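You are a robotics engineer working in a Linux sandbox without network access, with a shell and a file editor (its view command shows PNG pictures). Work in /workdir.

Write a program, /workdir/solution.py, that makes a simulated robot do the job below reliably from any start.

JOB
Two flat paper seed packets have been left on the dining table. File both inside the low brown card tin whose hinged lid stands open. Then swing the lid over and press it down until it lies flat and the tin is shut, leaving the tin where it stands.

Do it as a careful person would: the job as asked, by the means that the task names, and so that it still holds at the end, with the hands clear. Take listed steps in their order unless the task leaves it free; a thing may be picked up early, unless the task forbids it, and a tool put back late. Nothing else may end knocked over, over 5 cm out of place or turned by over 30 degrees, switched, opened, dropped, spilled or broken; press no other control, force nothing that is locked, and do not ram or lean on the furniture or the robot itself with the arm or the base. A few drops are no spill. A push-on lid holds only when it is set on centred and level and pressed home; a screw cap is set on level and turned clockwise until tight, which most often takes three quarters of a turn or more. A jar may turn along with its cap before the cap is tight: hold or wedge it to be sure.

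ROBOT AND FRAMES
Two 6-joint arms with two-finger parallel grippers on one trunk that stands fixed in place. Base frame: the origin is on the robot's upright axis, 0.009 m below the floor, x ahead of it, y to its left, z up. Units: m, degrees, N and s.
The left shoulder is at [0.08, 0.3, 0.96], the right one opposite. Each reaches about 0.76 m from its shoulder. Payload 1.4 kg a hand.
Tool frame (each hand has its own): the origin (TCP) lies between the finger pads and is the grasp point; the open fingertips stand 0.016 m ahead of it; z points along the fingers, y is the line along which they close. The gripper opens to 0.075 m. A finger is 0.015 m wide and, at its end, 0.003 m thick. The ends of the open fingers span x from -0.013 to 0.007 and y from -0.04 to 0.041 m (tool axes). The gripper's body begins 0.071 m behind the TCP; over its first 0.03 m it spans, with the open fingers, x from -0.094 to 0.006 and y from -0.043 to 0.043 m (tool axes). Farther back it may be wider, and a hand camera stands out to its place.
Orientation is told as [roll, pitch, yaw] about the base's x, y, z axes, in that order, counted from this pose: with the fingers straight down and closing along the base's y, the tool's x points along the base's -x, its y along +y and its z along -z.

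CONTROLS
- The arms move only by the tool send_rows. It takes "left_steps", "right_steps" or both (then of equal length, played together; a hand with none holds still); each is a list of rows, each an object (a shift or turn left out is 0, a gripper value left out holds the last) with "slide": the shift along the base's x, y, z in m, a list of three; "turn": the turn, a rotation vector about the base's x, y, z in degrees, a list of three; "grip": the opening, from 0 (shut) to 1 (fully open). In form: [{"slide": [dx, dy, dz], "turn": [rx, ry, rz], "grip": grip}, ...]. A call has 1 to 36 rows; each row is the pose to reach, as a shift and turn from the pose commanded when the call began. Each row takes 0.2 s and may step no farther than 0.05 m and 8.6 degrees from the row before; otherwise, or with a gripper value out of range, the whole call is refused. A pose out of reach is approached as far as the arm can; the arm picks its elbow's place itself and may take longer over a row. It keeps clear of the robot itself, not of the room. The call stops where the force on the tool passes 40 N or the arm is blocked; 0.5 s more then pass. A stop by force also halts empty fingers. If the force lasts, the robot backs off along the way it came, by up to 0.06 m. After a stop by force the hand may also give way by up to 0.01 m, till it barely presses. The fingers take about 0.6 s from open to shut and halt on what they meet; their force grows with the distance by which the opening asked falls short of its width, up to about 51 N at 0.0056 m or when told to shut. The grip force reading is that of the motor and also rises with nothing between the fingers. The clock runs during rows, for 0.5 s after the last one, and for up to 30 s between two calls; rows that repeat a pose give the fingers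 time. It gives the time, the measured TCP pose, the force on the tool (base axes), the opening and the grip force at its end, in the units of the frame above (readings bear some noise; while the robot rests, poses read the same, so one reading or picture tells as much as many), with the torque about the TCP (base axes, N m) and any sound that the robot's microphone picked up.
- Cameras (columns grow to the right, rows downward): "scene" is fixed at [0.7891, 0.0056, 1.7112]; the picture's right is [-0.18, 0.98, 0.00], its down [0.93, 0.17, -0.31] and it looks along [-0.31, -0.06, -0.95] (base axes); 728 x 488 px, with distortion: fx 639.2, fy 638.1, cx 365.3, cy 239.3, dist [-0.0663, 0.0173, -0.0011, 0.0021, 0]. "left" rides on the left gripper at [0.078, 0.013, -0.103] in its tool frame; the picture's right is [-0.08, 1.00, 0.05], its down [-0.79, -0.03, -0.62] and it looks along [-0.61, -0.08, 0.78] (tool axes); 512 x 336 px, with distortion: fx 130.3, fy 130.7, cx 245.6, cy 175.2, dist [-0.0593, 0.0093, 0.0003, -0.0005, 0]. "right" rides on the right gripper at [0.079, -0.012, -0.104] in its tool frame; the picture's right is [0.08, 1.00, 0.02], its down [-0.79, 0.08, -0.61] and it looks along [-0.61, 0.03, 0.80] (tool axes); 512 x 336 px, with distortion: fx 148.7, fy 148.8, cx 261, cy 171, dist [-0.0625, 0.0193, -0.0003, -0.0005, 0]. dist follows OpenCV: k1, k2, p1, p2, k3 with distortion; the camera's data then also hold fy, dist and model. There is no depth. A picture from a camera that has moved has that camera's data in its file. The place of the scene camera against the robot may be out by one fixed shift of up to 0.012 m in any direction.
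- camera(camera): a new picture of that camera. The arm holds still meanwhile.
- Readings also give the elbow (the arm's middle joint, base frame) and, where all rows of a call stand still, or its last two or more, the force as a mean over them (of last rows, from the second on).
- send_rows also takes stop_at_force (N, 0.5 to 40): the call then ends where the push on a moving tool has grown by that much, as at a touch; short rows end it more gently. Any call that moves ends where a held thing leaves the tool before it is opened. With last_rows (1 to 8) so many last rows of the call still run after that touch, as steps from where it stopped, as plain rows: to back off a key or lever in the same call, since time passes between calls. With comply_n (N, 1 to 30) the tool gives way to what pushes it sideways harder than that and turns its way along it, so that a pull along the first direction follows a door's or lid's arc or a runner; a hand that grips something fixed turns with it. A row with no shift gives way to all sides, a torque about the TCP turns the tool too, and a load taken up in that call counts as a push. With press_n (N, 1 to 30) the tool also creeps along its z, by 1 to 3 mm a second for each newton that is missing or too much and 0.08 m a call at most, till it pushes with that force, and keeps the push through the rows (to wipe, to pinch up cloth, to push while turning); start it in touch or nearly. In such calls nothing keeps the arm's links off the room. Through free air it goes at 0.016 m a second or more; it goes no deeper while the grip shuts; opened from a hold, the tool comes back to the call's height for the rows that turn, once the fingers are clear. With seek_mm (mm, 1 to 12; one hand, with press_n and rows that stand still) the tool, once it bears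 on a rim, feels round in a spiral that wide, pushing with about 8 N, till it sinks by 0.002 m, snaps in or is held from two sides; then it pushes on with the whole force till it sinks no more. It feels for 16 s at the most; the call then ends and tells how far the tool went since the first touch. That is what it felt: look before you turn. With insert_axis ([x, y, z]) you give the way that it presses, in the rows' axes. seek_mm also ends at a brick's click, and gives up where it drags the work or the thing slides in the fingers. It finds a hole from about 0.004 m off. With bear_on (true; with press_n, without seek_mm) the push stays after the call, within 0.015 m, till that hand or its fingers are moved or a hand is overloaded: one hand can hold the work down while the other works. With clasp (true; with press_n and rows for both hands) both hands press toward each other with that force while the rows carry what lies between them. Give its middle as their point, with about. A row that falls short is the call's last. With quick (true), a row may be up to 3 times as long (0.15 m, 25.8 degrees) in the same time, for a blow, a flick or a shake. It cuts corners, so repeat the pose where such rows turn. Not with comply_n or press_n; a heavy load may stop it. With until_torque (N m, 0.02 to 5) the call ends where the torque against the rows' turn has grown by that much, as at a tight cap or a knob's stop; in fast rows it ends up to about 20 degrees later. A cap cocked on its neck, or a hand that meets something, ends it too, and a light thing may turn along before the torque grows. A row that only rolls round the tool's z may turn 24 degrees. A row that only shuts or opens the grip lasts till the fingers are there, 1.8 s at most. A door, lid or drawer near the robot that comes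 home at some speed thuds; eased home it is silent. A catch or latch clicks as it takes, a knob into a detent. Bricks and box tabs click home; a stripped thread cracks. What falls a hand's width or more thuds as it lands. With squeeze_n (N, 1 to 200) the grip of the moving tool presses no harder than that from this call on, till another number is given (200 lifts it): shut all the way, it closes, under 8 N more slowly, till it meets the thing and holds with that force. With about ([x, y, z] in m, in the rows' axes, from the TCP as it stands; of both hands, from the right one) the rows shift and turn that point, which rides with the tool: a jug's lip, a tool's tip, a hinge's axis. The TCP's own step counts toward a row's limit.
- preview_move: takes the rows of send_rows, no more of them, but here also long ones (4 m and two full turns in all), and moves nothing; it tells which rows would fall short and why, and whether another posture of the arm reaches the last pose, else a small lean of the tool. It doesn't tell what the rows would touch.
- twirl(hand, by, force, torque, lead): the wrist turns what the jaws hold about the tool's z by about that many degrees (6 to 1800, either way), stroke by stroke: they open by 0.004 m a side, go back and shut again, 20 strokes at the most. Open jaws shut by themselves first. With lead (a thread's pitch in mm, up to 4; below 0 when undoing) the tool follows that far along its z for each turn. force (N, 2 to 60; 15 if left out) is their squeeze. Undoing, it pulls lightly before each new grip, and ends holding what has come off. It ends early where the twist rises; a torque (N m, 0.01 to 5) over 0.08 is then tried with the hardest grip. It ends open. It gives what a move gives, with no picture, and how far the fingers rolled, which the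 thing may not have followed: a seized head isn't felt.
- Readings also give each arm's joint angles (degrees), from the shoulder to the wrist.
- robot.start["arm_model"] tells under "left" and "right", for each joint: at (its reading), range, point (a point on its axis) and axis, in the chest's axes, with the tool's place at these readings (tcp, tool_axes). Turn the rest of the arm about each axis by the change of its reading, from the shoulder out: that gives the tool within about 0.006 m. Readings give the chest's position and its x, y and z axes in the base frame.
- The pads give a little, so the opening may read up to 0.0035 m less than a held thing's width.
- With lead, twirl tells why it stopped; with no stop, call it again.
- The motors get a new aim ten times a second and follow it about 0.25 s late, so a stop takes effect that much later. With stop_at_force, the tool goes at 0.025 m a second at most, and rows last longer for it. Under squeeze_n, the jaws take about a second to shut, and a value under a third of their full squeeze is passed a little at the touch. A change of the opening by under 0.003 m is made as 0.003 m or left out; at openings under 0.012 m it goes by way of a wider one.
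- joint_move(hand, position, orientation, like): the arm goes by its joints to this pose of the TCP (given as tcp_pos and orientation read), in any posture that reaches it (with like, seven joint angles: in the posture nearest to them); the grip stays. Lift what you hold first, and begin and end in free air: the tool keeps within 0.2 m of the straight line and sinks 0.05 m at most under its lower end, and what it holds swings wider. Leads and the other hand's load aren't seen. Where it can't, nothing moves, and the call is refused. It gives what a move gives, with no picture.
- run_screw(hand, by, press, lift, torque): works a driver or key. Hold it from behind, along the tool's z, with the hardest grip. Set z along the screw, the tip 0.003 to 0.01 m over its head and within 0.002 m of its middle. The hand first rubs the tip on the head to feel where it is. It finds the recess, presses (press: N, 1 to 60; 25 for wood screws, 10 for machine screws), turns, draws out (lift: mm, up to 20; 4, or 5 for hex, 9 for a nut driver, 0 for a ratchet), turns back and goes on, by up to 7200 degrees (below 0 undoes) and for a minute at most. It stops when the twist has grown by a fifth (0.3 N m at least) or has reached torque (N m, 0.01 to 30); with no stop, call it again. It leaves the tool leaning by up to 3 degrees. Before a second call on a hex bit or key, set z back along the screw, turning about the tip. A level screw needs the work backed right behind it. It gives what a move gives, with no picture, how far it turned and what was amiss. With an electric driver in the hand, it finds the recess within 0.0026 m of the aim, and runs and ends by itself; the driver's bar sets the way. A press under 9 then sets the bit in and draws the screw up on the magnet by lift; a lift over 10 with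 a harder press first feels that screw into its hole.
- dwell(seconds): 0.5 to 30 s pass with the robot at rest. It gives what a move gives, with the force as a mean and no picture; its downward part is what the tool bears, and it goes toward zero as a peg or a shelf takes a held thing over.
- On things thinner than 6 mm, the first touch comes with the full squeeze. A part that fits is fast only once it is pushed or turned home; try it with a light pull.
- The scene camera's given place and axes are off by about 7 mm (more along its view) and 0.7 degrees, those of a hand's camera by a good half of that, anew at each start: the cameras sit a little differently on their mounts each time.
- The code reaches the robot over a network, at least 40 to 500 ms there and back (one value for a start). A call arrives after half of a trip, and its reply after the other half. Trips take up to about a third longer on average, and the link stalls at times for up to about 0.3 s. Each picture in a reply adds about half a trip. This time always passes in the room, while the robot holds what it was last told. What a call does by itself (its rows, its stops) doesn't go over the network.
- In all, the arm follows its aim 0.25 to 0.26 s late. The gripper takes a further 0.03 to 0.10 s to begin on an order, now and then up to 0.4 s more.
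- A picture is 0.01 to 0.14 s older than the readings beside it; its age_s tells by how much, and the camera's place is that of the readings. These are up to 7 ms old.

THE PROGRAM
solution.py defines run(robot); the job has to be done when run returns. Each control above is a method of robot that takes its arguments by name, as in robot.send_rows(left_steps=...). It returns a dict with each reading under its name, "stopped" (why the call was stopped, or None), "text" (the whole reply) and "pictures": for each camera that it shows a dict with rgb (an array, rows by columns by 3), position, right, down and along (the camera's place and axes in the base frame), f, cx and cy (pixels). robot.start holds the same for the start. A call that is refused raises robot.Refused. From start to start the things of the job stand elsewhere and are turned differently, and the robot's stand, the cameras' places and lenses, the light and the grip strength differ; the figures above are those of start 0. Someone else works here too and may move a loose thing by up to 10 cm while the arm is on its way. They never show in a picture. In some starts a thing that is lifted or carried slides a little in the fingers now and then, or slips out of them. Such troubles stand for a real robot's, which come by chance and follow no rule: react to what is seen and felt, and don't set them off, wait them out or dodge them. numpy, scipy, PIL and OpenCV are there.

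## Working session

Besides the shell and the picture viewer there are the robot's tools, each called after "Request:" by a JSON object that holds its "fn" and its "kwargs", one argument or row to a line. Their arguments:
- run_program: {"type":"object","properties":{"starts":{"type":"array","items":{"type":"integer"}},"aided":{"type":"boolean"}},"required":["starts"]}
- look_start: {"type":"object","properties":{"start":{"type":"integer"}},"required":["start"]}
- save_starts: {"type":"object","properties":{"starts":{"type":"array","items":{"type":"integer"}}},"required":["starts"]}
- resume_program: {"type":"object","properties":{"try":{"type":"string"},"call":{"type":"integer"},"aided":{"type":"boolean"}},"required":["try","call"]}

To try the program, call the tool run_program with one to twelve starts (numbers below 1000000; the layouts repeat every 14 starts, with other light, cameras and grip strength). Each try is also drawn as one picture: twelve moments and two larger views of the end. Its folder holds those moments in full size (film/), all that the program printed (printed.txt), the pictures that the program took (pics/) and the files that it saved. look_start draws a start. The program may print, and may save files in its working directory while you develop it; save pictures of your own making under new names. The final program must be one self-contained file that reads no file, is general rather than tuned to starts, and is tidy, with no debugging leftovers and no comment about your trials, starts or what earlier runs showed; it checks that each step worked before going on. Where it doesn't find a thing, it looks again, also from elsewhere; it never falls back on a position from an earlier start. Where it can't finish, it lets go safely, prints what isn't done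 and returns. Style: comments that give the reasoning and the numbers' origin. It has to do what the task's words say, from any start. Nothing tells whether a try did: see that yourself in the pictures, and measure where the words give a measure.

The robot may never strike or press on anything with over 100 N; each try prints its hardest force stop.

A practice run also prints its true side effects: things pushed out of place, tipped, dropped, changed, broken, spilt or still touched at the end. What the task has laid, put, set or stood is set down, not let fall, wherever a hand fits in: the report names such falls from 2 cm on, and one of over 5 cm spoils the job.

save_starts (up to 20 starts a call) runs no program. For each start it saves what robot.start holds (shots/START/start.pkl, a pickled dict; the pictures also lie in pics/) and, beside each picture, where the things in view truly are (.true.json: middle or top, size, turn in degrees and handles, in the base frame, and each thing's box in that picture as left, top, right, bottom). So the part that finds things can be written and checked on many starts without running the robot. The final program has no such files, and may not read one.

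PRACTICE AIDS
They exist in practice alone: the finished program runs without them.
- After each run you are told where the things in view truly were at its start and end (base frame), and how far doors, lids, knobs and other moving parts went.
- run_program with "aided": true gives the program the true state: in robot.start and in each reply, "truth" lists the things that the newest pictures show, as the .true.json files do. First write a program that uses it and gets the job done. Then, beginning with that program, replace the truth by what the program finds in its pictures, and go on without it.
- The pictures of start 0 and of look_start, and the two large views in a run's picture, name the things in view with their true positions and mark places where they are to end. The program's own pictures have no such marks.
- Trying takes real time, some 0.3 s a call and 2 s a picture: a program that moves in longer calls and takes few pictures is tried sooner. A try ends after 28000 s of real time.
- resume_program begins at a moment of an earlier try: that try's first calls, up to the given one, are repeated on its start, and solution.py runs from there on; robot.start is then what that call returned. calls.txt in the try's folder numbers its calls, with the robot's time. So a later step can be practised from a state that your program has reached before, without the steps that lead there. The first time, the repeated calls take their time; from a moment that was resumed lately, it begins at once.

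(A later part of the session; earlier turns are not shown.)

View /workdir/pics/z.png

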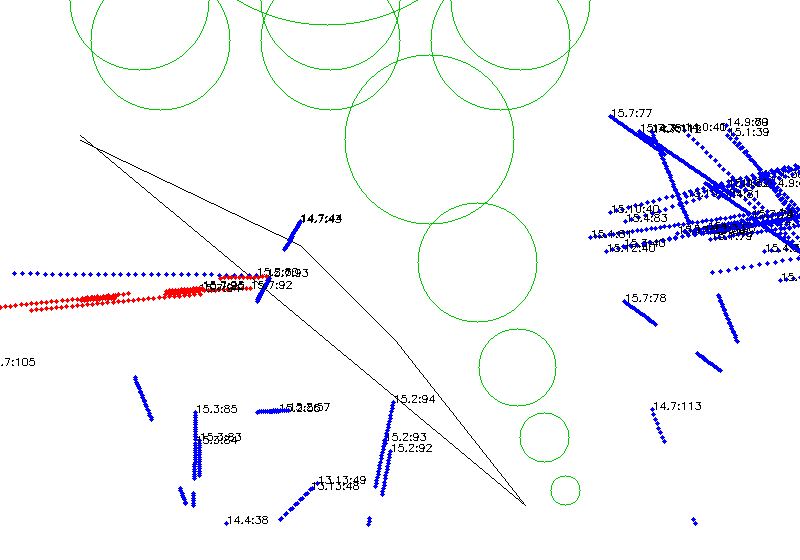

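```bash
cd /workdir && ls && ls parts dev && wc -l parts/* && cat dev/build.sh && cat parts/p1_geo.py parts/p2_map.py
```

```text
__pycache__
dev
parts
pics
runs
shots
solution.py
start0
tab.py
dev:
a1.py
a2.py
a3.py
a4.py
a5.py
a6.py
base.py
build.sh
crop.py
e1.py
e2.py
e3.py
fing.py
hook.py
k1.py
k2.py
k3.py
k4.py
k5.py
k6.py
kin0.py
last.sh
ld.py
mk_tr.py
mont.py
path.py
pics.py
rim.py
spy.py
t_cool.py
t_de.py
t_edge.py
t_ft.py
t_ik.py
t_pk.py
t_pl.py
t_pl2.py
t_sv.py
t_tin.py
t_tip.py
t_tr.py
tinmv.py
v_tin.py
vis0.py
zoom.py

parts:
p1_geo.py
p2_map.py
p3_packet.py
p4_tin.py
p5_arm.py
p6_plan.py
p7_job.py
  163 parts/p1_geo.py
  169 parts/p2_map.py
  152 parts/p3_packet.py
  176 parts/p4_tin.py
  277 parts/p5_arm.py
  292 parts/p6_plan.py
  314 parts/p7_job.py
 1543 total
#!/bin/bash
cd /workdir
if [ "$1" = final ]; then cat parts/p*.py | grep -v '#D$' > solution.py; else cat parts/p*.py dev/hook.py $1 > solution.py; fi
python -m py_compile solution.py
"""File two seed packets in the card tin and shut its lid."""

import copy
from contextlib import suppress
from dataclasses import astuple, dataclass, replace
from functools import partial

import cv2
import numpy as np
from numpy.linalg import norm
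from scipy.interpolate import interp1d
from scipy.spatial.transform import Rotation, Slerp

UP = np.array([0.0, 0.0, 1.0])
FINGERS_DOWN = np.diag([-1.0, 1.0, -1.0])

TABLE_Z = 0.75
PACKET_LENGTH, PACKET_WIDTH, PACKET_THICK = 0.078, 0.052, 0.005
FULL_OPENING = 0.075
TIP = np.array([0.0055, 0.0, 0.016])
CAMERA = np.array([0.083, 0.0, -0.107])


class Setback(Exception):
    """A step did not work; the job takes stock and tries again."""


# ---------------------------------------------------------------- geometry

def turn(vector):
    """The rotation matrix of a rotation vector in degrees."""
    return Rotation.from_rotvec(np.asarray(vector, float), degrees=True).as_matrix()


def turn_vector(matrix):
    return Rotation.from_matrix(matrix).as_rotvec(degrees=True)


def nearest_rotation(matrix):
    """Readings are rounded, so their axes are made orthonormal again."""
    u, _, vt = np.linalg.svd(np.array(matrix, float))
    return u @ vt


def tool_axes(yaw, pitch, spin):
    """Fingers along a heading and pitched down (90: straight down). At a spin of 0 or 180
    their tips are level with each other, at 90 or -90 one lies over the other."""
    angles = np.stack(np.broadcast_arrays(yaw, pitch - 90, -spin), axis=-1)
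    tools = Rotation.from_euler("ZYZ", angles.reshape(-1, 3), degrees=True).as_matrix()
    return tools.reshape(angles.shape + (3,)) @ FINGERS_DOWN


def heading(yaw):
    return np.stack([np.cos(np.radians(yaw)), np.sin(np.radians(yaw)), 0.0 * yaw], axis=-1)


def corners(xs, ys, zs):
    return np.array([[x, y, z] for x in xs for y in ys for z in zs])


def box_gap(points, low, high):
    """Distance from a box, negative inside it."""
    out = np.maximum(low - points, points - high)
    return norm(np.maximum(out, 0), axis=-1) + np.minimum(out.max(axis=-1), 0)


def bearing(vector):
    return np.degrees(np.arctan2(vector[1], vector[0]))


def wrap(angle, period=360.0):
    return (angle + period / 2) % period - period / 2


def apply(matrices, vectors):
    return (matrices @ vectors[..., None])[..., 0]


def angle_about(axis, start, end):
    """The turn about a unit axis that takes one vector round to the other's side."""
    return np.degrees(np.arctan2(np.cross(start, end) @ axis,
                                 (start * end).sum(axis=-1) - (start @ axis) * (end @ axis)))


def eased(steps):
    """Shares of a way, up to 1, that start and end gently and never advance by over 1/steps."""
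    share = np.linspace(0, 1, int(1.5 * steps) + 3)[1:]
    return share * share * (3 - 2 * share)


def robust_fit(residuals, x, spread, rounds=5):
    """Gauss-Newton with Cauchy weights; residuals are in units of their noise,
    and `spread` is how far each unknown is expected to lie from zero."""
    prior = 1 / np.asarray(spread) ** 2
    for _ in range(rounds):
        r = residuals(x)
        steps = np.diag(np.asarray(spread) * 1e-3)
        jac = np.stack([(residuals(x + s) - r) / s.sum() for s in steps], axis=1)
        weight = 1 / (1 + r * r)
        x = x - np.linalg.solve(jac.T @ (weight[:, None] * jac) + np.diag(prior),
                                jac.T @ (weight * r) + prior * x)
    return x


# ---------------------------------------------------------------- pictures

def blur(image, sigma):
    return cv2.GaussianBlur(image.astype(np.float32), (0, 0), sigma)


def sample(image, uv):
    """Bilinear lookup at an array of pixel places of any shape."""
    flat = uv.reshape(uv.shape[0], -1, 2).astype(np.float32)
    out = cv2.remap(image, flat, None, cv2.INTER_LINEAR, borderMode=cv2.BORDER_REPLICATE)
    return out.reshape(uv.shape[:-1] + image.shape[2:])


def level_grid(centre, half, pitch, yaw=0.0):
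    """A level square of points; its rows advance along `yaw`, its columns to the left."""
    steps = np.arange(-round(half / pitch), round(half / pitch) + 1) * pitch
    return (np.asarray(centre) + steps[:, None, None] * heading(yaw)
            + steps[None, :, None] * heading(yaw + 90))


class View:
    """A picture with its camera. Colours are kept as logarithms, so that exposure
    and colour cast drop out of all differences."""

    def __init__(self, picture):
        self.log = np.log(np.asarray(picture["rgb"], np.float32) + 8)
        self.position = np.array(picture["position"], float)
        self.axes = nearest_rotation([picture[k] for k in ("right", "down", "along")]).T
        self.focal = np.array([picture["f"], picture.get("fy", picture["f"])])
        self.middle = np.array([picture["cx"], picture["cy"]])
        self.distortion = np.array(picture.get("dist", np.zeros(5)), float)
        self.clear = np.zeros(self.log.shape[:2], np.uint8)
        self.clear[2:-2, 2:-2] = 1

    def moved(self, shift, rotation=(0, 0, 0)):
        other = copy.copy(self)
        other.position = self.position + shift
        other.axes = turn(rotation) @ self.axes
        return other

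    def project(self, points):
        local = (points - self.position) @ self.axes
        depth = np.maximum(local[..., 2], 1e-3)
        x, y = local[..., 0] / depth, local[..., 1] / depth
        k1, k2, p1, p2, k3 = self.distortion
        r2 = np.minimum(x * x + y * y, 8.0)  # the lens model ends outside the picture
        gain = np.maximum(1 + r2 * (k1 + r2 * (k2 + r2 * k3)), 0.5)
        gain += 2 * np.clip(p1 * y + p2 * x, -0.02, 0.02)
        return np.stack([x * gain + p2 * r2, y * gain + p1 * r2], -1) * self.focal + self.middle

    def hide(self, points):
        """Ignore the part of the picture that the hull of these points covers."""
        cv2.fillConvexPoly(self.clear, cv2.convexHull(np.int32(self.project(points).round())), 0)

    def colours(self, points):
        """The log colours at these points, and whether each is in the picture."""
        uv = self.project(points)
        return sample(self.log, uv), sample(self.clear, uv) > 0


# ---------------------------------------------------------------- the table as a map

GRAIN_PITCH = 0.00125  # a little finer than a pixel of the scene camera


def wood_colour(view):
    """Most of the table in front of the robot is bare."""
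    return np.median(view.colours(level_grid([0.55, 0, TABLE_Z], 0.2, 0.005))[0], axis=(0, 1))


def wood_grain(colours, shown, mostly_wood):
    """The fine pattern of the bare table top in a rectified picture, and where that is."""
    red, green, blue = np.moveaxis(blur(colours, 1), -1, 0)
    grey = colours.mean(axis=2)
    tone = np.dstack([red - blue, red - green, (red + green + blue) / 3])
    sure = shown & mostly_wood & (grey > np.log(70))  # brighter than the black fingers
    if not sure.any():
        return np.zeros_like(grey), np.zeros_like(grey)
    wood = shown & np.all(np.abs(tone - np.median(tone[sure], axis=0)) < [0.22, 0.11, 0.45], -1)
    wood &= np.abs(blur(grey, 1) - blur(grey, 3)) < 0.09  # outlines are bolder than grain
    wood = cv2.erode(wood.astype(np.float32), np.ones((7, 7)))

    def local_mean(image, sigma):
        return blur(image * wood, sigma) / (blur(wood, sigma) + 1e-6)

    grain = (local_mean(grey, 1) - local_mean(grey, 4)) * wood
    grain /= np.sqrt(local_mean(grain ** 2, 10) + 0.004 ** 2)
    return np.clip(grain, -2.5, 2.5).astype(np.float32), wood


class TableMap:
    """The wood grain as the scene camera sees it. Matching a hand camera's picture to it
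    tells where that camera truly is among the things that the scene camera found."""

    def __init__(self, scene):
        self.grid = level_grid([0.55, 0, TABLE_Z], 0.8, GRAIN_PITCH)
        self.grain = np.zeros(self.grid.shape[:2], np.float32)
        self.wood = np.zeros_like(self.grain)
        self.add(scene)

    def add(self, scene):
        """Fill in what earlier pictures did not show."""
        ahead = (np.abs(self.grid[..., 0] - 0.58) < 0.12) & (np.abs(self.grid[..., 1]) < 0.25)
        grain, wood = wood_grain(*scene.colours(self.grid), ahead)
        self.grain = np.where(self.wood > 0, self.grain, grain)
        self.wood = np.maximum(self.wood, wood)

    def matches(self, view, centre, search):
        """Patches of grain: where the view puts them, where the map has them, and a
        weight matrix, as a patch is pinned better across the grain than along it."""
        half, k = 160, 20 if search > 10 else 14
        corner = np.round((centre - self.grid[0, 0])[:2] / GRAIN_PITCH).astype(int) - half
        i0, j0 = np.clip(corner, search, len(self.grid) - 2 * half - search - 1)
        grid = self.grid[i0:i0 + 2 * half, j0:j0 + 2 * half]
        colours, shown = view.colours(grid)
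        # Grain seen at less than 27 degrees over the table is smeared.
        shown &= norm(grid - view.position, axis=2) < 2.2 * (view.position[2] - TABLE_Z)
        grain, wood = wood_grain(colours, shown, self.wood[i0:i0 + 2 * half, j0:j0 + 2 * half] > 0)

        def around(i, j, n):
            return np.s_[i - n:i + n + 1, j - n:j + n + 1]

        found = []
        for i in range(k, 2 * half - k, 12):
            for j in range(k, 2 * half - k, 12):
                if (wood[around(i, j, k)].mean() < 0.5
                        or self.wood[around(i + i0, j + j0, k)].mean() < 0.3):
                    continue
                fit = cv2.matchTemplate(self.grain[around(i + i0, j + j0, k + search)],
                                        grain[around(i, j, k)], cv2.TM_CCORR_NORMED)
                _, top, _, (b, a) = cv2.minMaxLoc(fit)
                if top < 0.35 or min(a, b) < 1 or max(a, b) >= 2 * search:
                    continue
                e = fit[around(a, b, 1)].astype(float)
                mixed = (e[0, 2] + e[2, 0] - e[2, 2] - e[0, 0]) / 4
                sharpness = np.array([[2 * top - e[2, 1] - e[0, 1], mixed],
                                      [mixed, 2 * top - e[1, 2] - e[1, 0]]])
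                if np.linalg.det(sharpness) < 1e-9:
                    continue
                rest = np.linalg.solve(2 * sharpness, [e[2, 1] - e[0, 1], e[1, 2] - e[1, 0]])
                shift = (np.array([a, b]) - search + rest) * GRAIN_PITCH
                weight = top * np.linalg.cholesky(sharpness / np.trace(sharpness)).T
                found.append((grid[i, j], grid[i, j, :2] + shift, weight))
        return found

    def register(self, view, centre, doubt):
        """The view with its camera at its true place, or None if the grain doesn't match."""
        x = np.zeros(6)
        self.dbg = None  #D
        for search in (36, 6, 3):  # pixels; the first covers all the stated camera errors
            now = view.moved(x[:3], x[3:])
            found = self.matches(now, centre, search)
            if len(found) < 10:
                return None
            seen, mapped, weight = map(np.array, zip(*found))
            if search > 10:
                _, agree = cv2.estimateAffine2D(seen[:, :2] * 1000, mapped * 1000,
                                                ransacReprojThreshold=4.0)
                if agree.sum() < 6:
                    return None
                seen, mapped, weight = (a[agree.ravel() > 0] for a in (seen, mapped, weight))
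            rays = (seen - now.position) @ now.axes

            def misses(x):
                trial = view.moved(x[:3], x[3:])
                d = rays @ trial.axes.T
                hit = trial.position + d * (TABLE_Z - trial.position[2]) / d[:, 2:]
                return np.einsum("nij,nj->ni", weight, hit[:, :2] - mapped).ravel() / 0.0004

            x = robust_fit(misses, x, doubt * np.repeat([0.02, 3.0], 3), rounds=8)
        good = norm(misses(x).reshape(-1, 2), axis=1) < 1.5
        self.dbg = (int(good.sum()), len(good))  #D
        if good.sum() < 12 or good.mean() < 0.7 or norm(x[3:]) > 12:
            return None
        return view.moved(x[:3], x[3:])


@dataclass
class Edge:
    """The table's edge that faces the robot."""
    yaw: float       # of the direction that leads from it onto the table
    distance: float  # from the robot's axis
    ends: tuple      # how far it runs to the right (negative) and to the left

    def point(self, along, inward=0.0):
        return (np.multiply.outer(self.distance + inward, heading(self.yaw))
                + np.multiply.outer(along, heading(self.yaw + 90)) + TABLE_Z * UP)

    def inward(self, points):
        return points @ heading(self.yaw) - self.distance

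    def along(self, points):
        return points @ heading(self.yaw + 90)


def find_edge(scene, table):
    """The longest straight step from the darker floor up to the table's wood."""
    def steps(yaw, distances, places, gap):
        points = (distances[:, None, None] * heading(yaw) + TABLE_Z * UP
                  + places[None, :, None] * heading(yaw + 90))
        near, far = (scene.colours(points + s * heading(yaw))[0].mean(axis=2) for s in (-gap, gap))
        cells = (points + 0.016 * heading(yaw) - table.grid[0, 0])[..., 1::-1] / GRAIN_PITCH
        return np.exp(far) - np.exp(near), far - near, sample(table.wood, cells)

    distances, places = np.arange(0.15, 0.55, 0.003), np.arange(-0.8, 0.8, 0.008)
    lines = []
    for yaw in range(-60, 61):
        _, ratio, wood = steps(yaw, distances, places, 0.006)
        length = (np.clip(ratio, -0.3, 0.3) * wood).sum(axis=1)
        lines.append((length.max(), yaw, distances[length.argmax()]))
    _, yaw, distance = max(lines)

    offsets = np.arange(-0.012, 0.0121, 0.0005)
    rise, ratio, wood = steps(yaw, distance + offsets, places, 0.0015)
    seen = (ratio.max(axis=0) > 0.12) & (wood[len(offsets) // 2] > 0.5)
    places, offsets = places[seen], offsets[rise.argmax(axis=0)][seen]
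    if len(places) < 25:
        return None
    line = np.zeros(2)
    for noise in (0.003, 0.001):
        line = robust_fit(lambda x: (x[0] + x[1] * places - offsets) / noise, line, [0.01, 0.05])
    places = places[np.abs(line[0] + line[1] * places - offsets) < 0.002]
    # Lone hits are chairs and floorboards that happen to cross the line.
    places = places[(np.abs(places - places[:, None]) < 0.05).sum(axis=1) >= 6]
    if len(places) < 25:
        return None
    return Edge(yaw - np.degrees(line[1]), distance + line[0], (places.min(), places.max()))
```

```bash
cd /workdir && cat parts/p3_packet.py parts/p4_tin.py
```

```text
# ---------------------------------------------------------------- finding the packets

@dataclass
class Packet:
    centre: np.ndarray  # of its upper face
    yaw: float          # of its length, from the title band to the plain end
    score: float = 0.0
    tracker: "Tracker" = None


def packet_outline(centre, yaw):
    """The corners of a packet and the middles of its sides."""
    local = np.delete(corners((-0.5, 0, 0.5), (-0.5, 0, 0.5), (1,)), 4, axis=0)
    return local @ np.stack(np.broadcast_arrays(
        PACKET_LENGTH * heading(yaw), PACKET_WIDTH * heading(yaw + 90), centre), axis=-2)


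def packet_patterns(pitch):
    """Three patterns for a packet whose rows run from its title band to its plain end:
    the brightness of its print, its outline, and paper against the ground round it."""
    fine = 4
    rows, cols = (2 * round((side / 2 + 0.005) / pitch) + 1
                  for side in (PACKET_LENGTH, PACKET_WIDTH))
    a, b = np.meshgrid(*[((np.arange(n * fine) + 0.5) / fine - n / 2) * pitch * 1000
                         for n in (rows, cols)], indexing="ij")
    left, b = b > 0, np.abs(b)
    end, side = np.abs(a) - PACKET_LENGTH * 500, b - PACKET_WIDTH * 500
    # In mm from the middle: a 17 mm dark band with a light title, a picture, a line of text.
    ink = np.ones_like(a)
    ink[a < -22] = 0.0
    ink[(np.abs(a + 30.5) < 3.5) & (b < 22)] = 0.45
    ink[np.hypot((a - 3) / 15, b / 20) < 1] = 0.6
    ink[(np.abs(a - 32) < 2) & (b < 20)] = 0.75
    paper = (end < 0) & (side < 0)
    ends = (np.abs(end) < 1.5) & (side < -2)
    sides = (np.abs(side) < 1.5) & (end < -2)
    edges = [ends & (a < 0), ends & (a > 0), sides & left, sides & ~left]
    return [cv2.resize(p.astype(np.float32), (cols, rows), interpolation=cv2.INTER_AREA)
            for p in (ink, paper, *edges)]


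def packet_scores(colours, patterns, pitch):
    """How well a packet fits at each place of a rectified picture, 1 at best."""
    ink, paper, *edges = patterns
    rim, band = round(0.0065 / pitch), round(0.025 / pitch)
    brightness, ink = (blur(p, 0.0015 / pitch) for p in (np.exp(colours.mean(axis=2)), ink))
    # Any dark border resembles the band, so the part below the band is also judged alone.
    printed = sum(cv2.matchTemplate(brightness[part], ink[part], cv2.TM_CCOEFF_NORMED)
                  for part in (np.s_[rim:-rim, rim:-rim], np.s_[band:-rim, rim:-rim])) / 2
    along, across = ((g * g).sum(axis=2) for g in np.gradient(blur(colours, 0.7), axis=(0, 1)))
    direction = (along - across) / (along + across + (20 * pitch) ** 2)
    outlined = [cv2.matchTemplate(direction, sign * edge / edge.sum(), cv2.TM_CCORR)
                for sign, edge in zip((1, 1, -1, -1), edges)]
    outlined = np.sort(outlined, axis=0)[:3].mean(axis=0)
    # Wood and tin are both warmer in colour than paper or green ink.
    coolness = colours[..., 2] - colours[..., 0]
    paler = cv2.matchTemplate(coolness, paper, cv2.TM_CCOEFF_NORMED)
    return 0.5 * printed + 0.3 * outlined + 0.2 * paler


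def packet_grid(centre, yaw, margin, pitch):
    """Level points over a packet and a margin round it."""
    trim = round((PACKET_LENGTH - PACKET_WIDTH) / 2 / pitch)
    return level_grid(centre, PACKET_LENGTH / 2 + margin, pitch, yaw)[:, trim:-trim]


def best_packet(view, centre, reach, yaws, pitch):
    patterns = packet_patterns(pitch)
    di, dj = (n // 2 for n in patterns[0].shape)
    found = []
    for yaw in yaws:
        grid = packet_grid(centre, yaw, reach + 0.008, pitch)
        colours, shown = view.colours(grid)
        scores = packet_scores(colours, patterns, pitch) * shown[di:-di, dj:-dj]
        peaks = (scores == cv2.dilate(scores, np.ones((9, 9)))) & (scores > 0.3)
        found += [Packet(grid[i + di, j + dj], yaw, float(scores[i, j]))
                  for i, j in np.argwhere(peaks)]
    return sorted(found, key=lambda p: -p.score)


def find_packets(view, centre, reach, yaws=range(0, 360, 8), least=0.58):
    rough = []
    for p in best_packet(view, centre, reach, yaws, 0.0025):
        if len(rough) < 6 and all(norm(p.centre - q.centre) > 0.03 for q in rough):
            rough.append(p)
    fine = []
    for p in rough:
        fine += best_packet(view, p.centre, 0.005, p.yaw + np.arange(-6, 7), 0.00075)[:1]
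    return sorted((p for p in fine if p.score > least), key=lambda p: -p.score)



def find_strays(scene, earlier, tin):
    """Packets whose print does not give them away, as they lie face down or bent after a
    slip: paper outside the tin where one of the earlier pictures showed none."""
    grid = level_grid([0.5, 0, TABLE_Z + PACKET_THICK], 0.45, 0.002)

    def coolness(view):
        return blur((view.colours(grid)[0] - wood_colour(view)) @ [-1, 0, 1], 1.5)

    at_rim = grid + (scene.position - grid) * (tin.height - PACKET_THICK) / (scene.position[2] - TABLE_Z)
    # Paper is 0.13 to 0.4 cooler than the wood under it.
    new = coolness(scene) > np.maximum(np.min([coolness(view) for view in earlier], axis=0) + 0.08, 0)
    new = cv2.morphologyEx(np.uint8(new), cv2.MORPH_CLOSE, np.ones((5, 5)))
    new = cv2.morphologyEx(new & scene.colours(grid)[1] & (tin.outside(at_rim) > 0),
                           cv2.MORPH_OPEN, np.ones((6, 6)))
    strays = []
    for contour in cv2.findContours(new, cv2.RETR_EXTERNAL, cv2.CHAIN_APPROX_SIMPLE)[0]:
        (x, y), (a, b), yaw = cv2.minAreaRect(np.float32(grid[contour[..., 1], contour[..., 0], :2]))
        if 0.2 < a * b / (PACKET_LENGTH * PACKET_WIDTH) < 1.6:
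            strays.append(Packet(np.array([x, y, TABLE_Z + PACKET_THICK]), yaw + 90 * (b > a), 0))
    return strays


class Tracker:
    """Finds one packet again by its own looks, also where the fingers hide half of it."""

    def __init__(self, view, packet):
        _, self.detail, self.known = self.rectify(view, packet.centre, packet.yaw, 0)

    @staticmethod
    def rectify(view, centre, yaw, reach):
        """A grid of 1 mm, the detail on it without glare and shadows, and where that is shown."""
        grid = packet_grid(centre, yaw, reach + 0.005, 0.001)
        colours, shown = view.colours(grid)
        shown = cv2.erode(np.float32(shown), np.ones((3, 3)))
        light = np.exp(np.minimum(colours - np.percentile(colours, 60, axis=(0, 1)), 0.6))
        # Brightness shows the print; the lack of red, much fainter, tells paper from wood.
        tones = blur(light, 1.2) @ np.float32([[1, 1, 1], [-6, 3, 3]]).T
        ground = blur(tones * shown[..., None], 8) / (blur(shown, 8)[..., None] + 1e-6)
        return grid, (tones - ground) * shown[..., None], shown

    def match(self, view, centre, yaw, reach):
        """The best normalised correlation at one yaw, over the cells that both pictures show."""
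        grid, detail, shown = self.rectify(view, centre, yaw, reach)
        both, now, before, count = (cv2.matchTemplate(*pair, cv2.TM_CCORR) for pair in (
            (detail, self.detail), ((detail ** 2).sum(axis=2), self.known),
            (shown, (self.detail ** 2).sum(axis=2)), (shown, self.known)))
        scores = both / np.sqrt(np.maximum(now * before, 1)) * (count > 0.35 * self.known.sum())
        i, j = np.unravel_index(scores.argmax(), scores.shape) + np.array(self.known.shape) // 2
        return Packet(grid[i, j], yaw, float(scores.max()))

    def find(self, view, guess, reach=0.015):
        best = guess
        for step, count in ((4, 8), (1, 3)):
            best = max((self.match(view, guess.centre, best.yaw + k * step, reach)
                        for k in range(-count, count + 1)), key=lambda p: p.score)
        say("  track", best, _J.edge.inward(best.centre))  #D
        if best.score < 0.45:  # wood grain and other chance likenesses reach about 0.37
            raise Setback("the packet is no longer where it was")
        return best


# ---------------------------------------------------------------- finding the tin

@dataclass
class Tin:
    """Its own axes: x from the front to the hinge, y along the hinge, z up from the table.
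    Its size varies, its proportions (1 : 0.687 : 0.311) do not."""
    x: float
    y: float
    yaw: float
    length: float
    lid: float  # degrees open

    @property
    def width(self):
        return 0.687 * self.length

    @property
    def height(self):
        return 0.311 * self.length

    def point(self, local):
        return np.asarray(local) @ turn([0, 0, self.yaw]).T + [self.x, self.y, TABLE_Z]

    @property
    def lid_axes(self):
        """The tin's axes, turned with the lid: its free edge is at -x, its outer face at +z."""
        return turn([0, 0, self.yaw]) @ turn(np.multiply.outer(self.lid, [0, 1, 0]))

    @property
    def hinge(self):
        return self.point([self.width / 2 + 0.002, 0, self.height + 0.002])

    def lid_point(self, local):
        return apply(self.lid_axes, np.asarray(local)) + self.hinge

    def outside(self, points):
        """How far points lie outside the walls, seen from above; negative inside them."""
        half = np.array([self.width, self.length]) / 2
        return box_gap(((points - self.point([0, 0, 0])) @ turn([0, 0, self.yaw]))[..., :2], -half, half)


def redness(colours, wood):
    """How much redder than the table: 0.4 to 1 for the tin's walls, under 0.15 for wood."""
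    return np.clip((colours - wood) @ [1.0, -0.5, -0.5], 0.12, 0.7)


# The least and the most redness of tab, lid, floor, inner walls, outer walls, room and table.
FACE_REDNESS = np.float32([[0.12, 0.3, 0.12, 0.55, 0.45, 0.12, 0.12],
                           [0.7, 0.7, 0.55, 0.7, 0.7, 0.35, 0.15]])


class TinPicture:
    """The redness round a place, on a grid that faces the camera, to fit a tin to."""

    def __init__(self, view, edge, middle, half, pitch):
        self.eye, self.pitch, wood = view.position, pitch, wood_colour(view)
        sight = middle - self.eye
        across = np.cross(sight, view.axes[:, 1])
        self.axes = nearest_rotation([across, np.cross(sight, across), sight])
        self.distance = norm(sight)
        grid = level_grid([0, 0, self.distance], half, pitch)
        self.places = np.float32(grid.reshape(-1, 3) / [1, 1, self.distance]).T
        rays = grid @ self.axes
        colours, shown = view.colours(self.eye + rays)
        self.red = np.float32(redness(colours, wood))
        tone = colours - wood
        robot = (tone[..., 0] < -0.5) & (tone[..., 0] < tone[..., 1] - 0.02)  # dark and grey
        self.shown = np.float32(shown & ~robot).ravel()
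        self.slopes = rays / np.minimum(rays[..., 2:], -1e-3)
        self.off_table = edge.inward(self.level(TABLE_Z)).ravel() < 0

    def level(self, z):
        """Where each cell's ray meets this height."""
        return self.eye + self.slopes * (z - self.eye[2])

    def cover(self, points):
        """The share of each cell that the hull of these points hides."""
        local = (points - self.eye) @ self.axes.T
        hull = cv2.convexHull(np.float32(local[:, :2] / local[:, 2:] * self.distance))[:, 0]
        hull = np.column_stack([hull, np.ones(len(hull))])
        sides = np.cross(hull, np.roll(hull, -1, axis=0))
        sides /= norm(sides[:, :2], axis=1, keepdims=True) * 2.5 * self.pitch
        return np.clip(0.5 + (np.float32(sides) @ self.places).min(axis=0), 0, 1)

    def faces(self, tin):
        """Each cell's share of tab, lid, floor, inner walls, outer walls, room and table."""
        def outline(inset, *heights):
            x, y = (np.array([-1, 1]) * (side / 2 - inset) for side in (tin.width, tin.length))
            cut = np.array([-0.005, 0.005])  # the corners are rounded
            return tin.point(np.vstack([corners(x - cut, y, heights), corners(x, y - cut, heights)]))

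        ends, front = (-tin.length / 2, tin.length / 2), -tin.width - 0.002
        tab = corners((front - 0.011, front), (-0.014, 0.014), (-0.002, 0.01))
        plate = corners((front, -0.002), ends, (-0.002, 0.002))
        mouth = self.cover(outline(0.003, tin.height))
        faces, free = [], self.shown
        for face in (self.cover(tin.lid_point(tab)), self.cover(tin.lid_point(plate)),
                     mouth * self.cover(outline(0.003, 0.003)), mouth,
                     self.cover(outline(0, 0, tin.height)), self.off_table, 1.0):
            faces.append(free * face)
            free = free - faces[-1]
        return np.array(faces)

    def misfit(self, tin):
        """What is left when each face is painted in its mean redness."""
        faces, red = self.faces(tin), self.red.ravel()
        paint = faces ** 2 @ red / ((faces ** 2).sum(axis=1) + 1e-6)
        return red * self.shown - np.clip(paint, *FACE_REDNESS) @ faces

    def slide(self, tin, reach):
        """This tin, shifted to where it best matches in its usual colours."""
        n = round(reach / self.pitch)
        look = (FACE_REDNESS.mean(axis=0) @ self.faces(tin)).reshape(self.red.shape)
        j, i = cv2.minMaxLoc(cv2.matchTemplate(self.red, look[n:-n, n:-n], cv2.TM_CCOEFF_NORMED))[3]
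        rim, mid = self.level(TABLE_Z + tin.height), len(look) // 2
        dx, dy, _ = rim[mid + i - n, mid + j - n] - rim[mid, mid]
        return replace(tin, x=tin.x + dx, y=tin.y + dy)

    def fit(self, tin, rounds):
        """The share of the picture's variance that the best tin near this one explains, and it."""
        first = np.array(astuple(tin))
        change = robust_fit(lambda x: self.misfit(Tin(*first + x)) / 0.4, np.zeros(5),
                            [0.02, 0.02, 20.0, 0.003, 10.0], rounds)
        tin = Tin(*first + change)
        bare = self.misfit(replace(tin, x=tin.x + 0.5))
        return 1 - np.sum(self.misfit(tin) ** 2) / (np.sum(bare ** 2) + 1.0), tin


def find_tin(view, edge, known=None):
    """The tin, or None. One that was seen before is first sought in place, its lid at any angle."""
    def best_of(tins):
        fits = [TinPicture(view, edge, t.point([0.02, 0, 0.07]), 0.15, 0.0015).fit(t, 8) for t in tins]
        score, tin = max(fits, key=lambda f: f[0], default=(0, None))
        say("  tin %.2f" % score, tin)  #D
        return tin if score > 0.55 else None  # the tin scores about 0.9, other things 0.1

    def guesses():
        grid = level_grid([0.45, 0, TABLE_Z + 0.06], 0.4, 0.005)
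        colours, shown = view.colours(grid)
        mass = blur((redness(colours, wood_colour(view)) - 0.12) * shown * (edge.inward(grid) > 0.02), 8)
        peaks = np.argwhere((mass == cv2.dilate(mass, np.ones((21, 21)))) & (mass > 0.03))
        for i, j in sorted(peaks, key=lambda p: -mass[tuple(p)])[:3]:
            coarse = TinPicture(view, edge, grid[i, j], 0.22, 0.005)
            fits = [coarse.fit(coarse.slide(Tin(*grid[i, j, :2], yaw, 0.163, 97.0), 0.08), 4)
                    for yaw in range(-180, 180, 20)]
            tins = [tin for _, tin in sorted(fits, key=lambda f: -f[0])]
            yield from tins[:1] + [t for t in tins if abs(wrap(t.yaw - tins[0].yaw)) > 20][:1]

    if known:
        picture = TinPicture(view, edge, known.point([0.02, 0, 0.07]), 0.15, 0.0015)
        tin = best_of([min((replace(known, lid=lid) for lid in np.arange(0.0, 121, 3)),
                           key=lambda t: norm(picture.misfit(t)))])
        if tin and norm(tin.hinge - known.hinge) < 0.015:
            return tin
    return best_of(guesses())


def tin_has_moved(scene, earlier, tin):
    """An arm in the picture can only hide red; red that is new means that the tin has moved."""
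    grid = level_grid(tin.hinge, 0.25, 0.004)
    now, before = (redness(view.colours(grid)[0], wood_colour(earlier)) for view in (scene, earlier))
    new = cv2.morphologyEx(np.uint8((now > 0.45) & (before < 0.2)), cv2.MORPH_OPEN, np.ones((3, 3)))
    say("  new red", new.sum()) if new.any() else 0  #D
    return new.sum() > 60  # a strip of 1 cm along its short side


def contents_changed(scene, earlier, tin):
    """Whether something new shows through the tin's mouth."""
    grid = level_grid(tin.point([0, 0, tin.height]), 0.1, 0.002)
    now, before = (blur(view.colours(grid)[0] - wood_colour(view), 1) for view in (scene, earlier))
    changed = (np.abs(now - before).max(axis=2) > 0.2) & (tin.outside(grid) < -0.006)
    changed = cv2.morphologyEx(np.uint8(changed), cv2.MORPH_OPEN, np.ones((4, 4)))  # not mere outlines
    say("  changed", changed.sum())  #D
    return changed.sum() > 100  # a tenth of a packet
```

```bash
cd /workdir && cat parts/p5_arm.py
```

```text
# ---------------------------------------------------------------- an arm

JOINTS = [0, 1, 3, 4, 5, 6]  # the third of the seven readings is fixed at zero
JOINT_STIFFNESS = np.array([80, 80, 80, 10, 10, 10])
FRICTION_LAG = np.array([0.2, 0.8, 0.5, 0.45, 0.3, 0.25])


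class Chain:
    """The kinematics of one arm, for many poses at once."""

    def __init__(self, start, side):
        model, chest = start["arm_model"][side], np.array(start["chest position"])
        self.rest = np.array(model["at"])[JOINTS]
        self.low, self.high = np.array(model["range"])[JOINTS].T
        self.points = np.array(model["point"])[JOINTS] + chest
        self.axes = np.array(model["axis"])[JOINTS]
        self.axes /= norm(self.axes, axis=1, keepdims=True)
        self.tcp = np.array(model["tcp"]) + chest
        self.tool = nearest_rotation(model["tool_axes"]).T
        upper, fore = np.diff(self.points[1:4], axis=0)
        straight = self.rest[2] - angle_about(self.axes[2], upper, fore)
        self.low[2] = max(self.low[2], straight + 12)  # a stretched elbow has no hold on the reach

    def forward(self, joints):
        """TCP, tool axes, and each joint's point and axis, for rows of joint angles."""
        rot, shift = np.tile(np.eye(3), (len(joints), 1, 1)), np.zeros((len(joints), 3))
        points, axes = [], []
        for angle, axis, point in zip((joints - self.rest).T, self.axes, self.points):
            points.append(rot @ point + shift)
            axes.append(rot @ axis)
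            rot = rot @ turn(angle[:, None] * axis)
            shift = points[-1] - rot @ point
        return rot @ self.tcp + shift, rot @ self.tool, np.stack(points, 1), np.stack(axes, 1)

    def inverse(self, tcps, tools):
        """Joint angles for rows of poses. Joints 2 to 4 are parallel and the axes of 5 and 6
        meet in the arm's plane, so within the joints' ranges there is a single solution."""
        (base, shoulder, elbow, fourth, fifth, sixth), (a1, a2, _, _, a5, a6) = self.points, self.axes
        wrist = sixth + a6 * (a6 @ (fifth - sixth))
        hand = tools @ self.tool.T
        aim = tcps + hand @ (wrist - self.tcp) - base
        q1 = angle_about(a1, wrist - base, aim)
        unturn = turn(-q1[:, None] * a1)
        aim, hand = base + apply(unturn, aim), unturn @ hand
        pitch = angle_about(a2, a6, hand @ a6)
        link = turn(pitch[:, None] * a2)
        hand = link.swapaxes(1, 2) @ hand
        aim += link @ (fourth - wrist) - shoulder
        upper, fore = elbow - shoulder, fourth - elbow
        cosine = ((aim * aim).sum(axis=1) - upper @ upper - fore @ fore) / (2 * norm(upper) * norm(fore))
        q3 = np.degrees(np.arccos(np.clip(cosine, -1, 1))) - angle_about(a2, upper, fore)
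        q2 = angle_about(a2, upper + turn(q3[:, None] * a2) @ fore, aim)
        joints = self.rest + np.stack([q1, q2, q3, pitch - q2 - q3, angle_about(a5, a6, hand @ a6),
                                       angle_about(a6, a5 @ hand, a5)], axis=1)
        middle = (self.low + self.high) / 2
        return middle + wrap(joints - middle)

    def solve(self, tips, tools):
        return self.inverse(tips - tools @ TIP, tools)

    def slack(self, joints):
        """Degrees left to the nearest end of a joint; negative where a pose is out of reach."""
        return np.minimum(joints - self.low, self.high - joints).min(axis=-1)

    def balls(self, joints, hand):
        """Balls that enclose the arm, as rows of x, y, z, radius; `hand` has those that
        ride with the tool. The links and wrist motors are about 0.09 m thick."""
        tcp, tool, points, _ = self.forward(joints)
        mix = np.array([[0, 2, 2, 0, 0, 0], [0, 0, 4, 0, 0, 0], [0, 0, 3, 1, 0, 0], [0, 0, 2, 2, 0, 0],
                        [0, 0, 1, 3, 0, 0], [0, 0, 0, 4, 0, 0], [0, 0, 0, 0, 4, 0]]) / 4
        centres = np.hstack([mix @ points, tcp[:, None] + hand[:, :3] @ tool.swapaxes(1, 2)])
        return centres, np.r_[np.full(len(mix), 0.046), hand[:, 3]]


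def finger_balls(opening, side):
    """A finger as balls in the tool frame, rows of x, y, z, radius. It is a wedge whose
    pad and +x edge run straight."""
    return np.array([[0.003 - 0.027 * t, side * (opening / 2 + 0.001 + 0.008 * t), 0.013 - 0.07 * t,
                      0.003 + 0.014 * t] for t in (0, 0.15, 0.35, 0.65, 1)])


def hand_balls(opening):
    """The whole gripper as balls in its tool frame."""
    balls = [[-0.0445, 0, z, 0.035] for z in (-0.115, -0.15)]  # motor
    balls += [[x, y, -0.085, 0.014] for x in (-0.082, -0.044, -0.006) for y in (-0.03, 0, 0.03)]
    balls += [[*CAMERA, 0.028], [0.04, 0, -0.11, 0.02]]  # camera and its stalk
    for side in (-1, 1):
        balls += [[x, side * (opening / 2 + 0.019), -0.077, 0.014] for x in (-0.078, -0.044, -0.01)]
        balls += list(finger_balls(opening, side))
    return np.array(balls)


def rows_needed(places, tools, step):
    """The running count of rows along a way, at `step` and 7 degrees a row."""
    turns = norm(turn_vector(tools[1:] @ tools[:-1].swapaxes(1, 2)), axis=1)
    return np.cumsum([0, *np.maximum(norm(np.diff(places, axis=0), axis=1) / step, turns / 7) + 1e-6])


class Link:
    """The calls to the robot, with an ear for the click of the lid's catch."""

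    def __init__(self, robot):
        self.robot, self.clicked = robot, False

    def call(self, name, **arguments):
        try:
            reply = getattr(self.robot, name)(**arguments)
        except self.robot.Refused as refusal:
            raise Setback(f"a call was refused: {refusal}") from refusal
        self.clicked |= "click" in str(reply.get("heard"))
        return reply

    def view(self, camera):
        return View(self.call("camera", camera=camera)["pictures"][camera])


class Arm:
    def __init__(self, link, start, side, table):
        self.link, self.side, self.table = link, side, table
        self.chain = Chain(start, side)
        self.note(start)
        self.command = self.read_tcp, self.read_tool
        self.lags = np.array([-FRICTION_LAG, FRICTION_LAG])
        self.shift, self.twist = np.zeros(3), np.eye(3)
        self.located_at = np.full(6, np.inf)
        self.fingertip_rays, self.mount_error = ([], []), np.zeros(3)
        self.see_fingertips(View(start["pictures"][side]))

    def note(self, reply):
        self.reply = reply  #D
        self.read_tcp = np.array(reply[self.side + "_tcp_pos"])
        angles = reply[self.side + "_orientation"]
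        self.read_tool = Rotation.from_euler("xyz", angles, degrees=True).as_matrix() @ FINGERS_DOWN
        self.opening = reply[self.side + "_gripper_width"]
        self.joints = self.joints_for(self.read_tcp, self.read_tool)

    def joints_for(self, tcp, tool):
        return self.chain.inverse(tcp[None], tool[None])[0]

    @property
    def tool(self):
        return self.twist @ self.read_tool

    @property
    def tip(self):
        return self.read_tcp + self.shift + self.tool @ TIP

    @property
    def holds_packet(self):
        """Jaws shut on a packet read about 2 mm, less on just a corner; empty ones read 0."""
        return 0.00025 < self.opening < PACKET_THICK + 0.002

    def bulk(self):
        """A few large balls round the arm as it stands."""
        centres, radii = self.chain.balls(self.joints[None], np.array([[-0.01, 0, -0.07, 0.12]]))
        return list(zip(centres[0], radii))

    def send(self, tcps, tools, opening=None, **options):
        """Command these poses, in rows and calls no longer than the robot takes."""
        poses = [self.command]
        for tcp, tool in zip(tcps, tools):
            way, rotation = poses[-1][0] - tcp, turn_vector(poses[-1][1] @ tool.T)
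            count = int(max(norm(way) / 0.045, norm(rotation) / 8)) + 1
            poses += [(tcp + k * way, turn(k * rotation) @ tool) for k in np.arange(count)[::-1] / count]
        for first in range(1, len(poses), 36):
            part = poses[first:first + 36]
            rows = [{"slide": (tcp - self.command[0]).tolist(),
                     "turn": turn_vector(tool @ self.command[1].T).tolist()} for tcp, tool in part]
            if opening is not None:
                rows[0]["grip"] = opening / FULL_OPENING
            reply = self.link.call("send_rows", **{self.side + "_steps": rows}, **options)
            self.note(reply)
            if reply["stopped"]:
                self.command = self.read_tcp, self.read_tool
                raise Setback(reply["stopped"])
            self.command = part[-1]

    def grip(self, opening, **options):
        return self.send([self.command[0]], [self.command[1]], opening, **options)

    def postures(self, tips, tools):
        """Joint angles for true poses. At a joint's end the tool's angle yields, not its place."""
        tips, tools = tips - self.shift, self.twist.T @ tools
        for _ in range(6):
            joints = self.chain.inverse(tips - self.twist @ tools @ TIP, tools)
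            joints = np.clip(joints, self.chain.low + 1.5, self.chain.high - 1.5)
            tcps, tools = self.chain.forward(joints)[:2]
        if np.abs(tcps + self.twist @ tools @ TIP - tips).max() > 0.01:
            raise Setback("a pose is out of reach")
        return joints

    def drive(self, joints, push=None, **options):
        lag = np.clip(self.joints_for(*self.command) - self.joints, *self.lags)
        aims = []
        for step, joint in zip(np.diff(joints, axis=0, prepend=self.joints[None]), joints):
            lag = np.clip(lag + 8 * step, *self.lags)
            aims.append(joint + lag)
        if push is not None:
            tcps, tools, points, axes = self.chain.forward(joints)
            levers = np.cross(axes, (tcps + tools @ TIP)[:, None] - points)
            aims += np.degrees(levers @ push / JOINT_STIFFNESS)
        aims = np.clip(aims, self.chain.low, self.chain.high)
        self.send(*self.chain.forward(aims)[:2], **options)
        if push is None:
            surprise = np.clip(joints[-1] - self.joints, -0.6, 0.6)
            driven = lag == self.lags
            self.lags += surprise * (0.8 * driven + 0.5 * driven[::-1])
            self.lags[1] = np.maximum(self.lags[1], self.lags[0] + 0.1)

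    def move(self, tips, tools=None, step=0.02, **options):
        """The fingertips go straight to a pose, or through several, by at most `step` a row."""
        tips = np.vstack([self.tip, tips])
        tools = np.broadcast_to(self.tool if tools is None else tools, (len(tips) - 1, 3, 3))
        tools = np.vstack([self.tool[None], tools])
        rows = rows_needed(tips, tools, step)
        at = eased(rows[-1]) * rows[-1]
        self.drive(self.postures(interp1d(rows, tips, axis=0)(at),
                                 Slerp(rows, Rotation.from_matrix(tools))(at).as_matrix()), **options)

    def swing(self, stations):
        """The joints go straight through these postures."""
        fine = np.vstack([np.linspace(a, b, 30) for a, b in zip([self.joints, *stations], stations)])
        rows = rows_needed(*self.chain.forward(fine)[:2], 0.035)
        self.drive(interp1d(rows, fine, axis=0)(eased(rows[-1]) * rows[-1]))

    def see_fingertips(self, view):
        """Find how the camera truly sits on the hand, from where it shows the open fingertips."""
        if self.opening < FULL_OPENING - 0.001:
            return
        camera = self.read_tool.T @ (view.position - self.read_tcp)
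        tips = TIP + corners([0], (-0.0391, 0.0391), [0]) - camera
        for tip, rays in zip(tips, self.fingertip_rays):
            across = np.cross(tip, [0.25, 0, 1])
            along = np.cross(across, tip)
            steps = np.linspace(-0.016, 0.016, 129)  # four cells to the millimetre
            grid = (tip + steps[:, None, None] * along / norm(along)
                    + steps[None, :, None] * across / norm(across))
            light = np.exp(view.colours(view.position + grid @ self.read_tool.T)[0]).max(axis=2)
            finger, ground = np.percentile(light[:30], 3), np.median(light)
            labels = cv2.connectedComponents(np.uint8(light < (finger + ground) / 2))[1]
            roots = set(labels[0]) - {0}
            if len(roots) != 1 or ground < 2 * finger:
                continue
            wedge = labels == roots.pop()
            widths = wedge.sum(axis=1)
            end = np.count_nonzero(widths) - 1
            # A fingertip is a wedge; anything dark that touches it spoils that shape.
            if 24 < end < 110 and np.abs(widths[end:end - 24:-1] - np.linspace(8, 30, 24)).max() < 11:
                rays.append(grid[end, round(np.nonzero(wedge[end - 4:end + 1])[1].mean())])
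        if all(self.fingertip_rays):
            rays = [np.median(r, axis=0) for r in self.fingertip_rays]
            squash = np.array([np.eye(3) - np.outer(ray, ray) / (ray @ ray) for ray in rays])
            self.mount_error = np.linalg.solve(squash.sum(axis=0) + 0.01 * np.eye(3),
                                               apply(squash, tips).sum(axis=0))

    def look(self):
        """A picture from the hand's camera, put at its true place if the table's grain tells it.
        That also corrects the arm's readings."""
        view = self.link.view(self.side)
        self.see_fingertips(view)
        view = view.moved(self.read_tool @ self.mount_error)
        for side in (-1, 1):
            balls = finger_balls(self.opening, side)
            hull = balls[:, None, :3] + balls[:, None, 3:] * corners((-1, 1), (-0.8 * side, 1.1 * side), (-1, 1))
            view.hide(self.read_tcp + hull.reshape(-1, 3) @ self.read_tool.T)
        lever = view.position - self.read_tcp
        guess = view.moved(self.shift + self.twist @ lever - lever, turn_vector(self.twist))
        doubt = min(1, 0.1 + np.abs(self.joints - self.located_at).max() / 150)
        true = self.table.register(guess, (guess.position + self.tip) / 2, doubt)
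        if true is None or self.table.dbg[0] < 40 or doubt < 0.4 and norm(true.position - guess.position) > 0.005: say('  look', self.side, true is not None, self.table.dbg, all(self.fingertip_rays), None if true is None else (true.position - guess.position) * 1000)  #D
        if true is None:
            return guess
        self.located_at = self.joints
        self.twist = true.axes @ view.axes.T
        self.shift = true.position - self.twist @ lever - self.read_tcp
        return true
```

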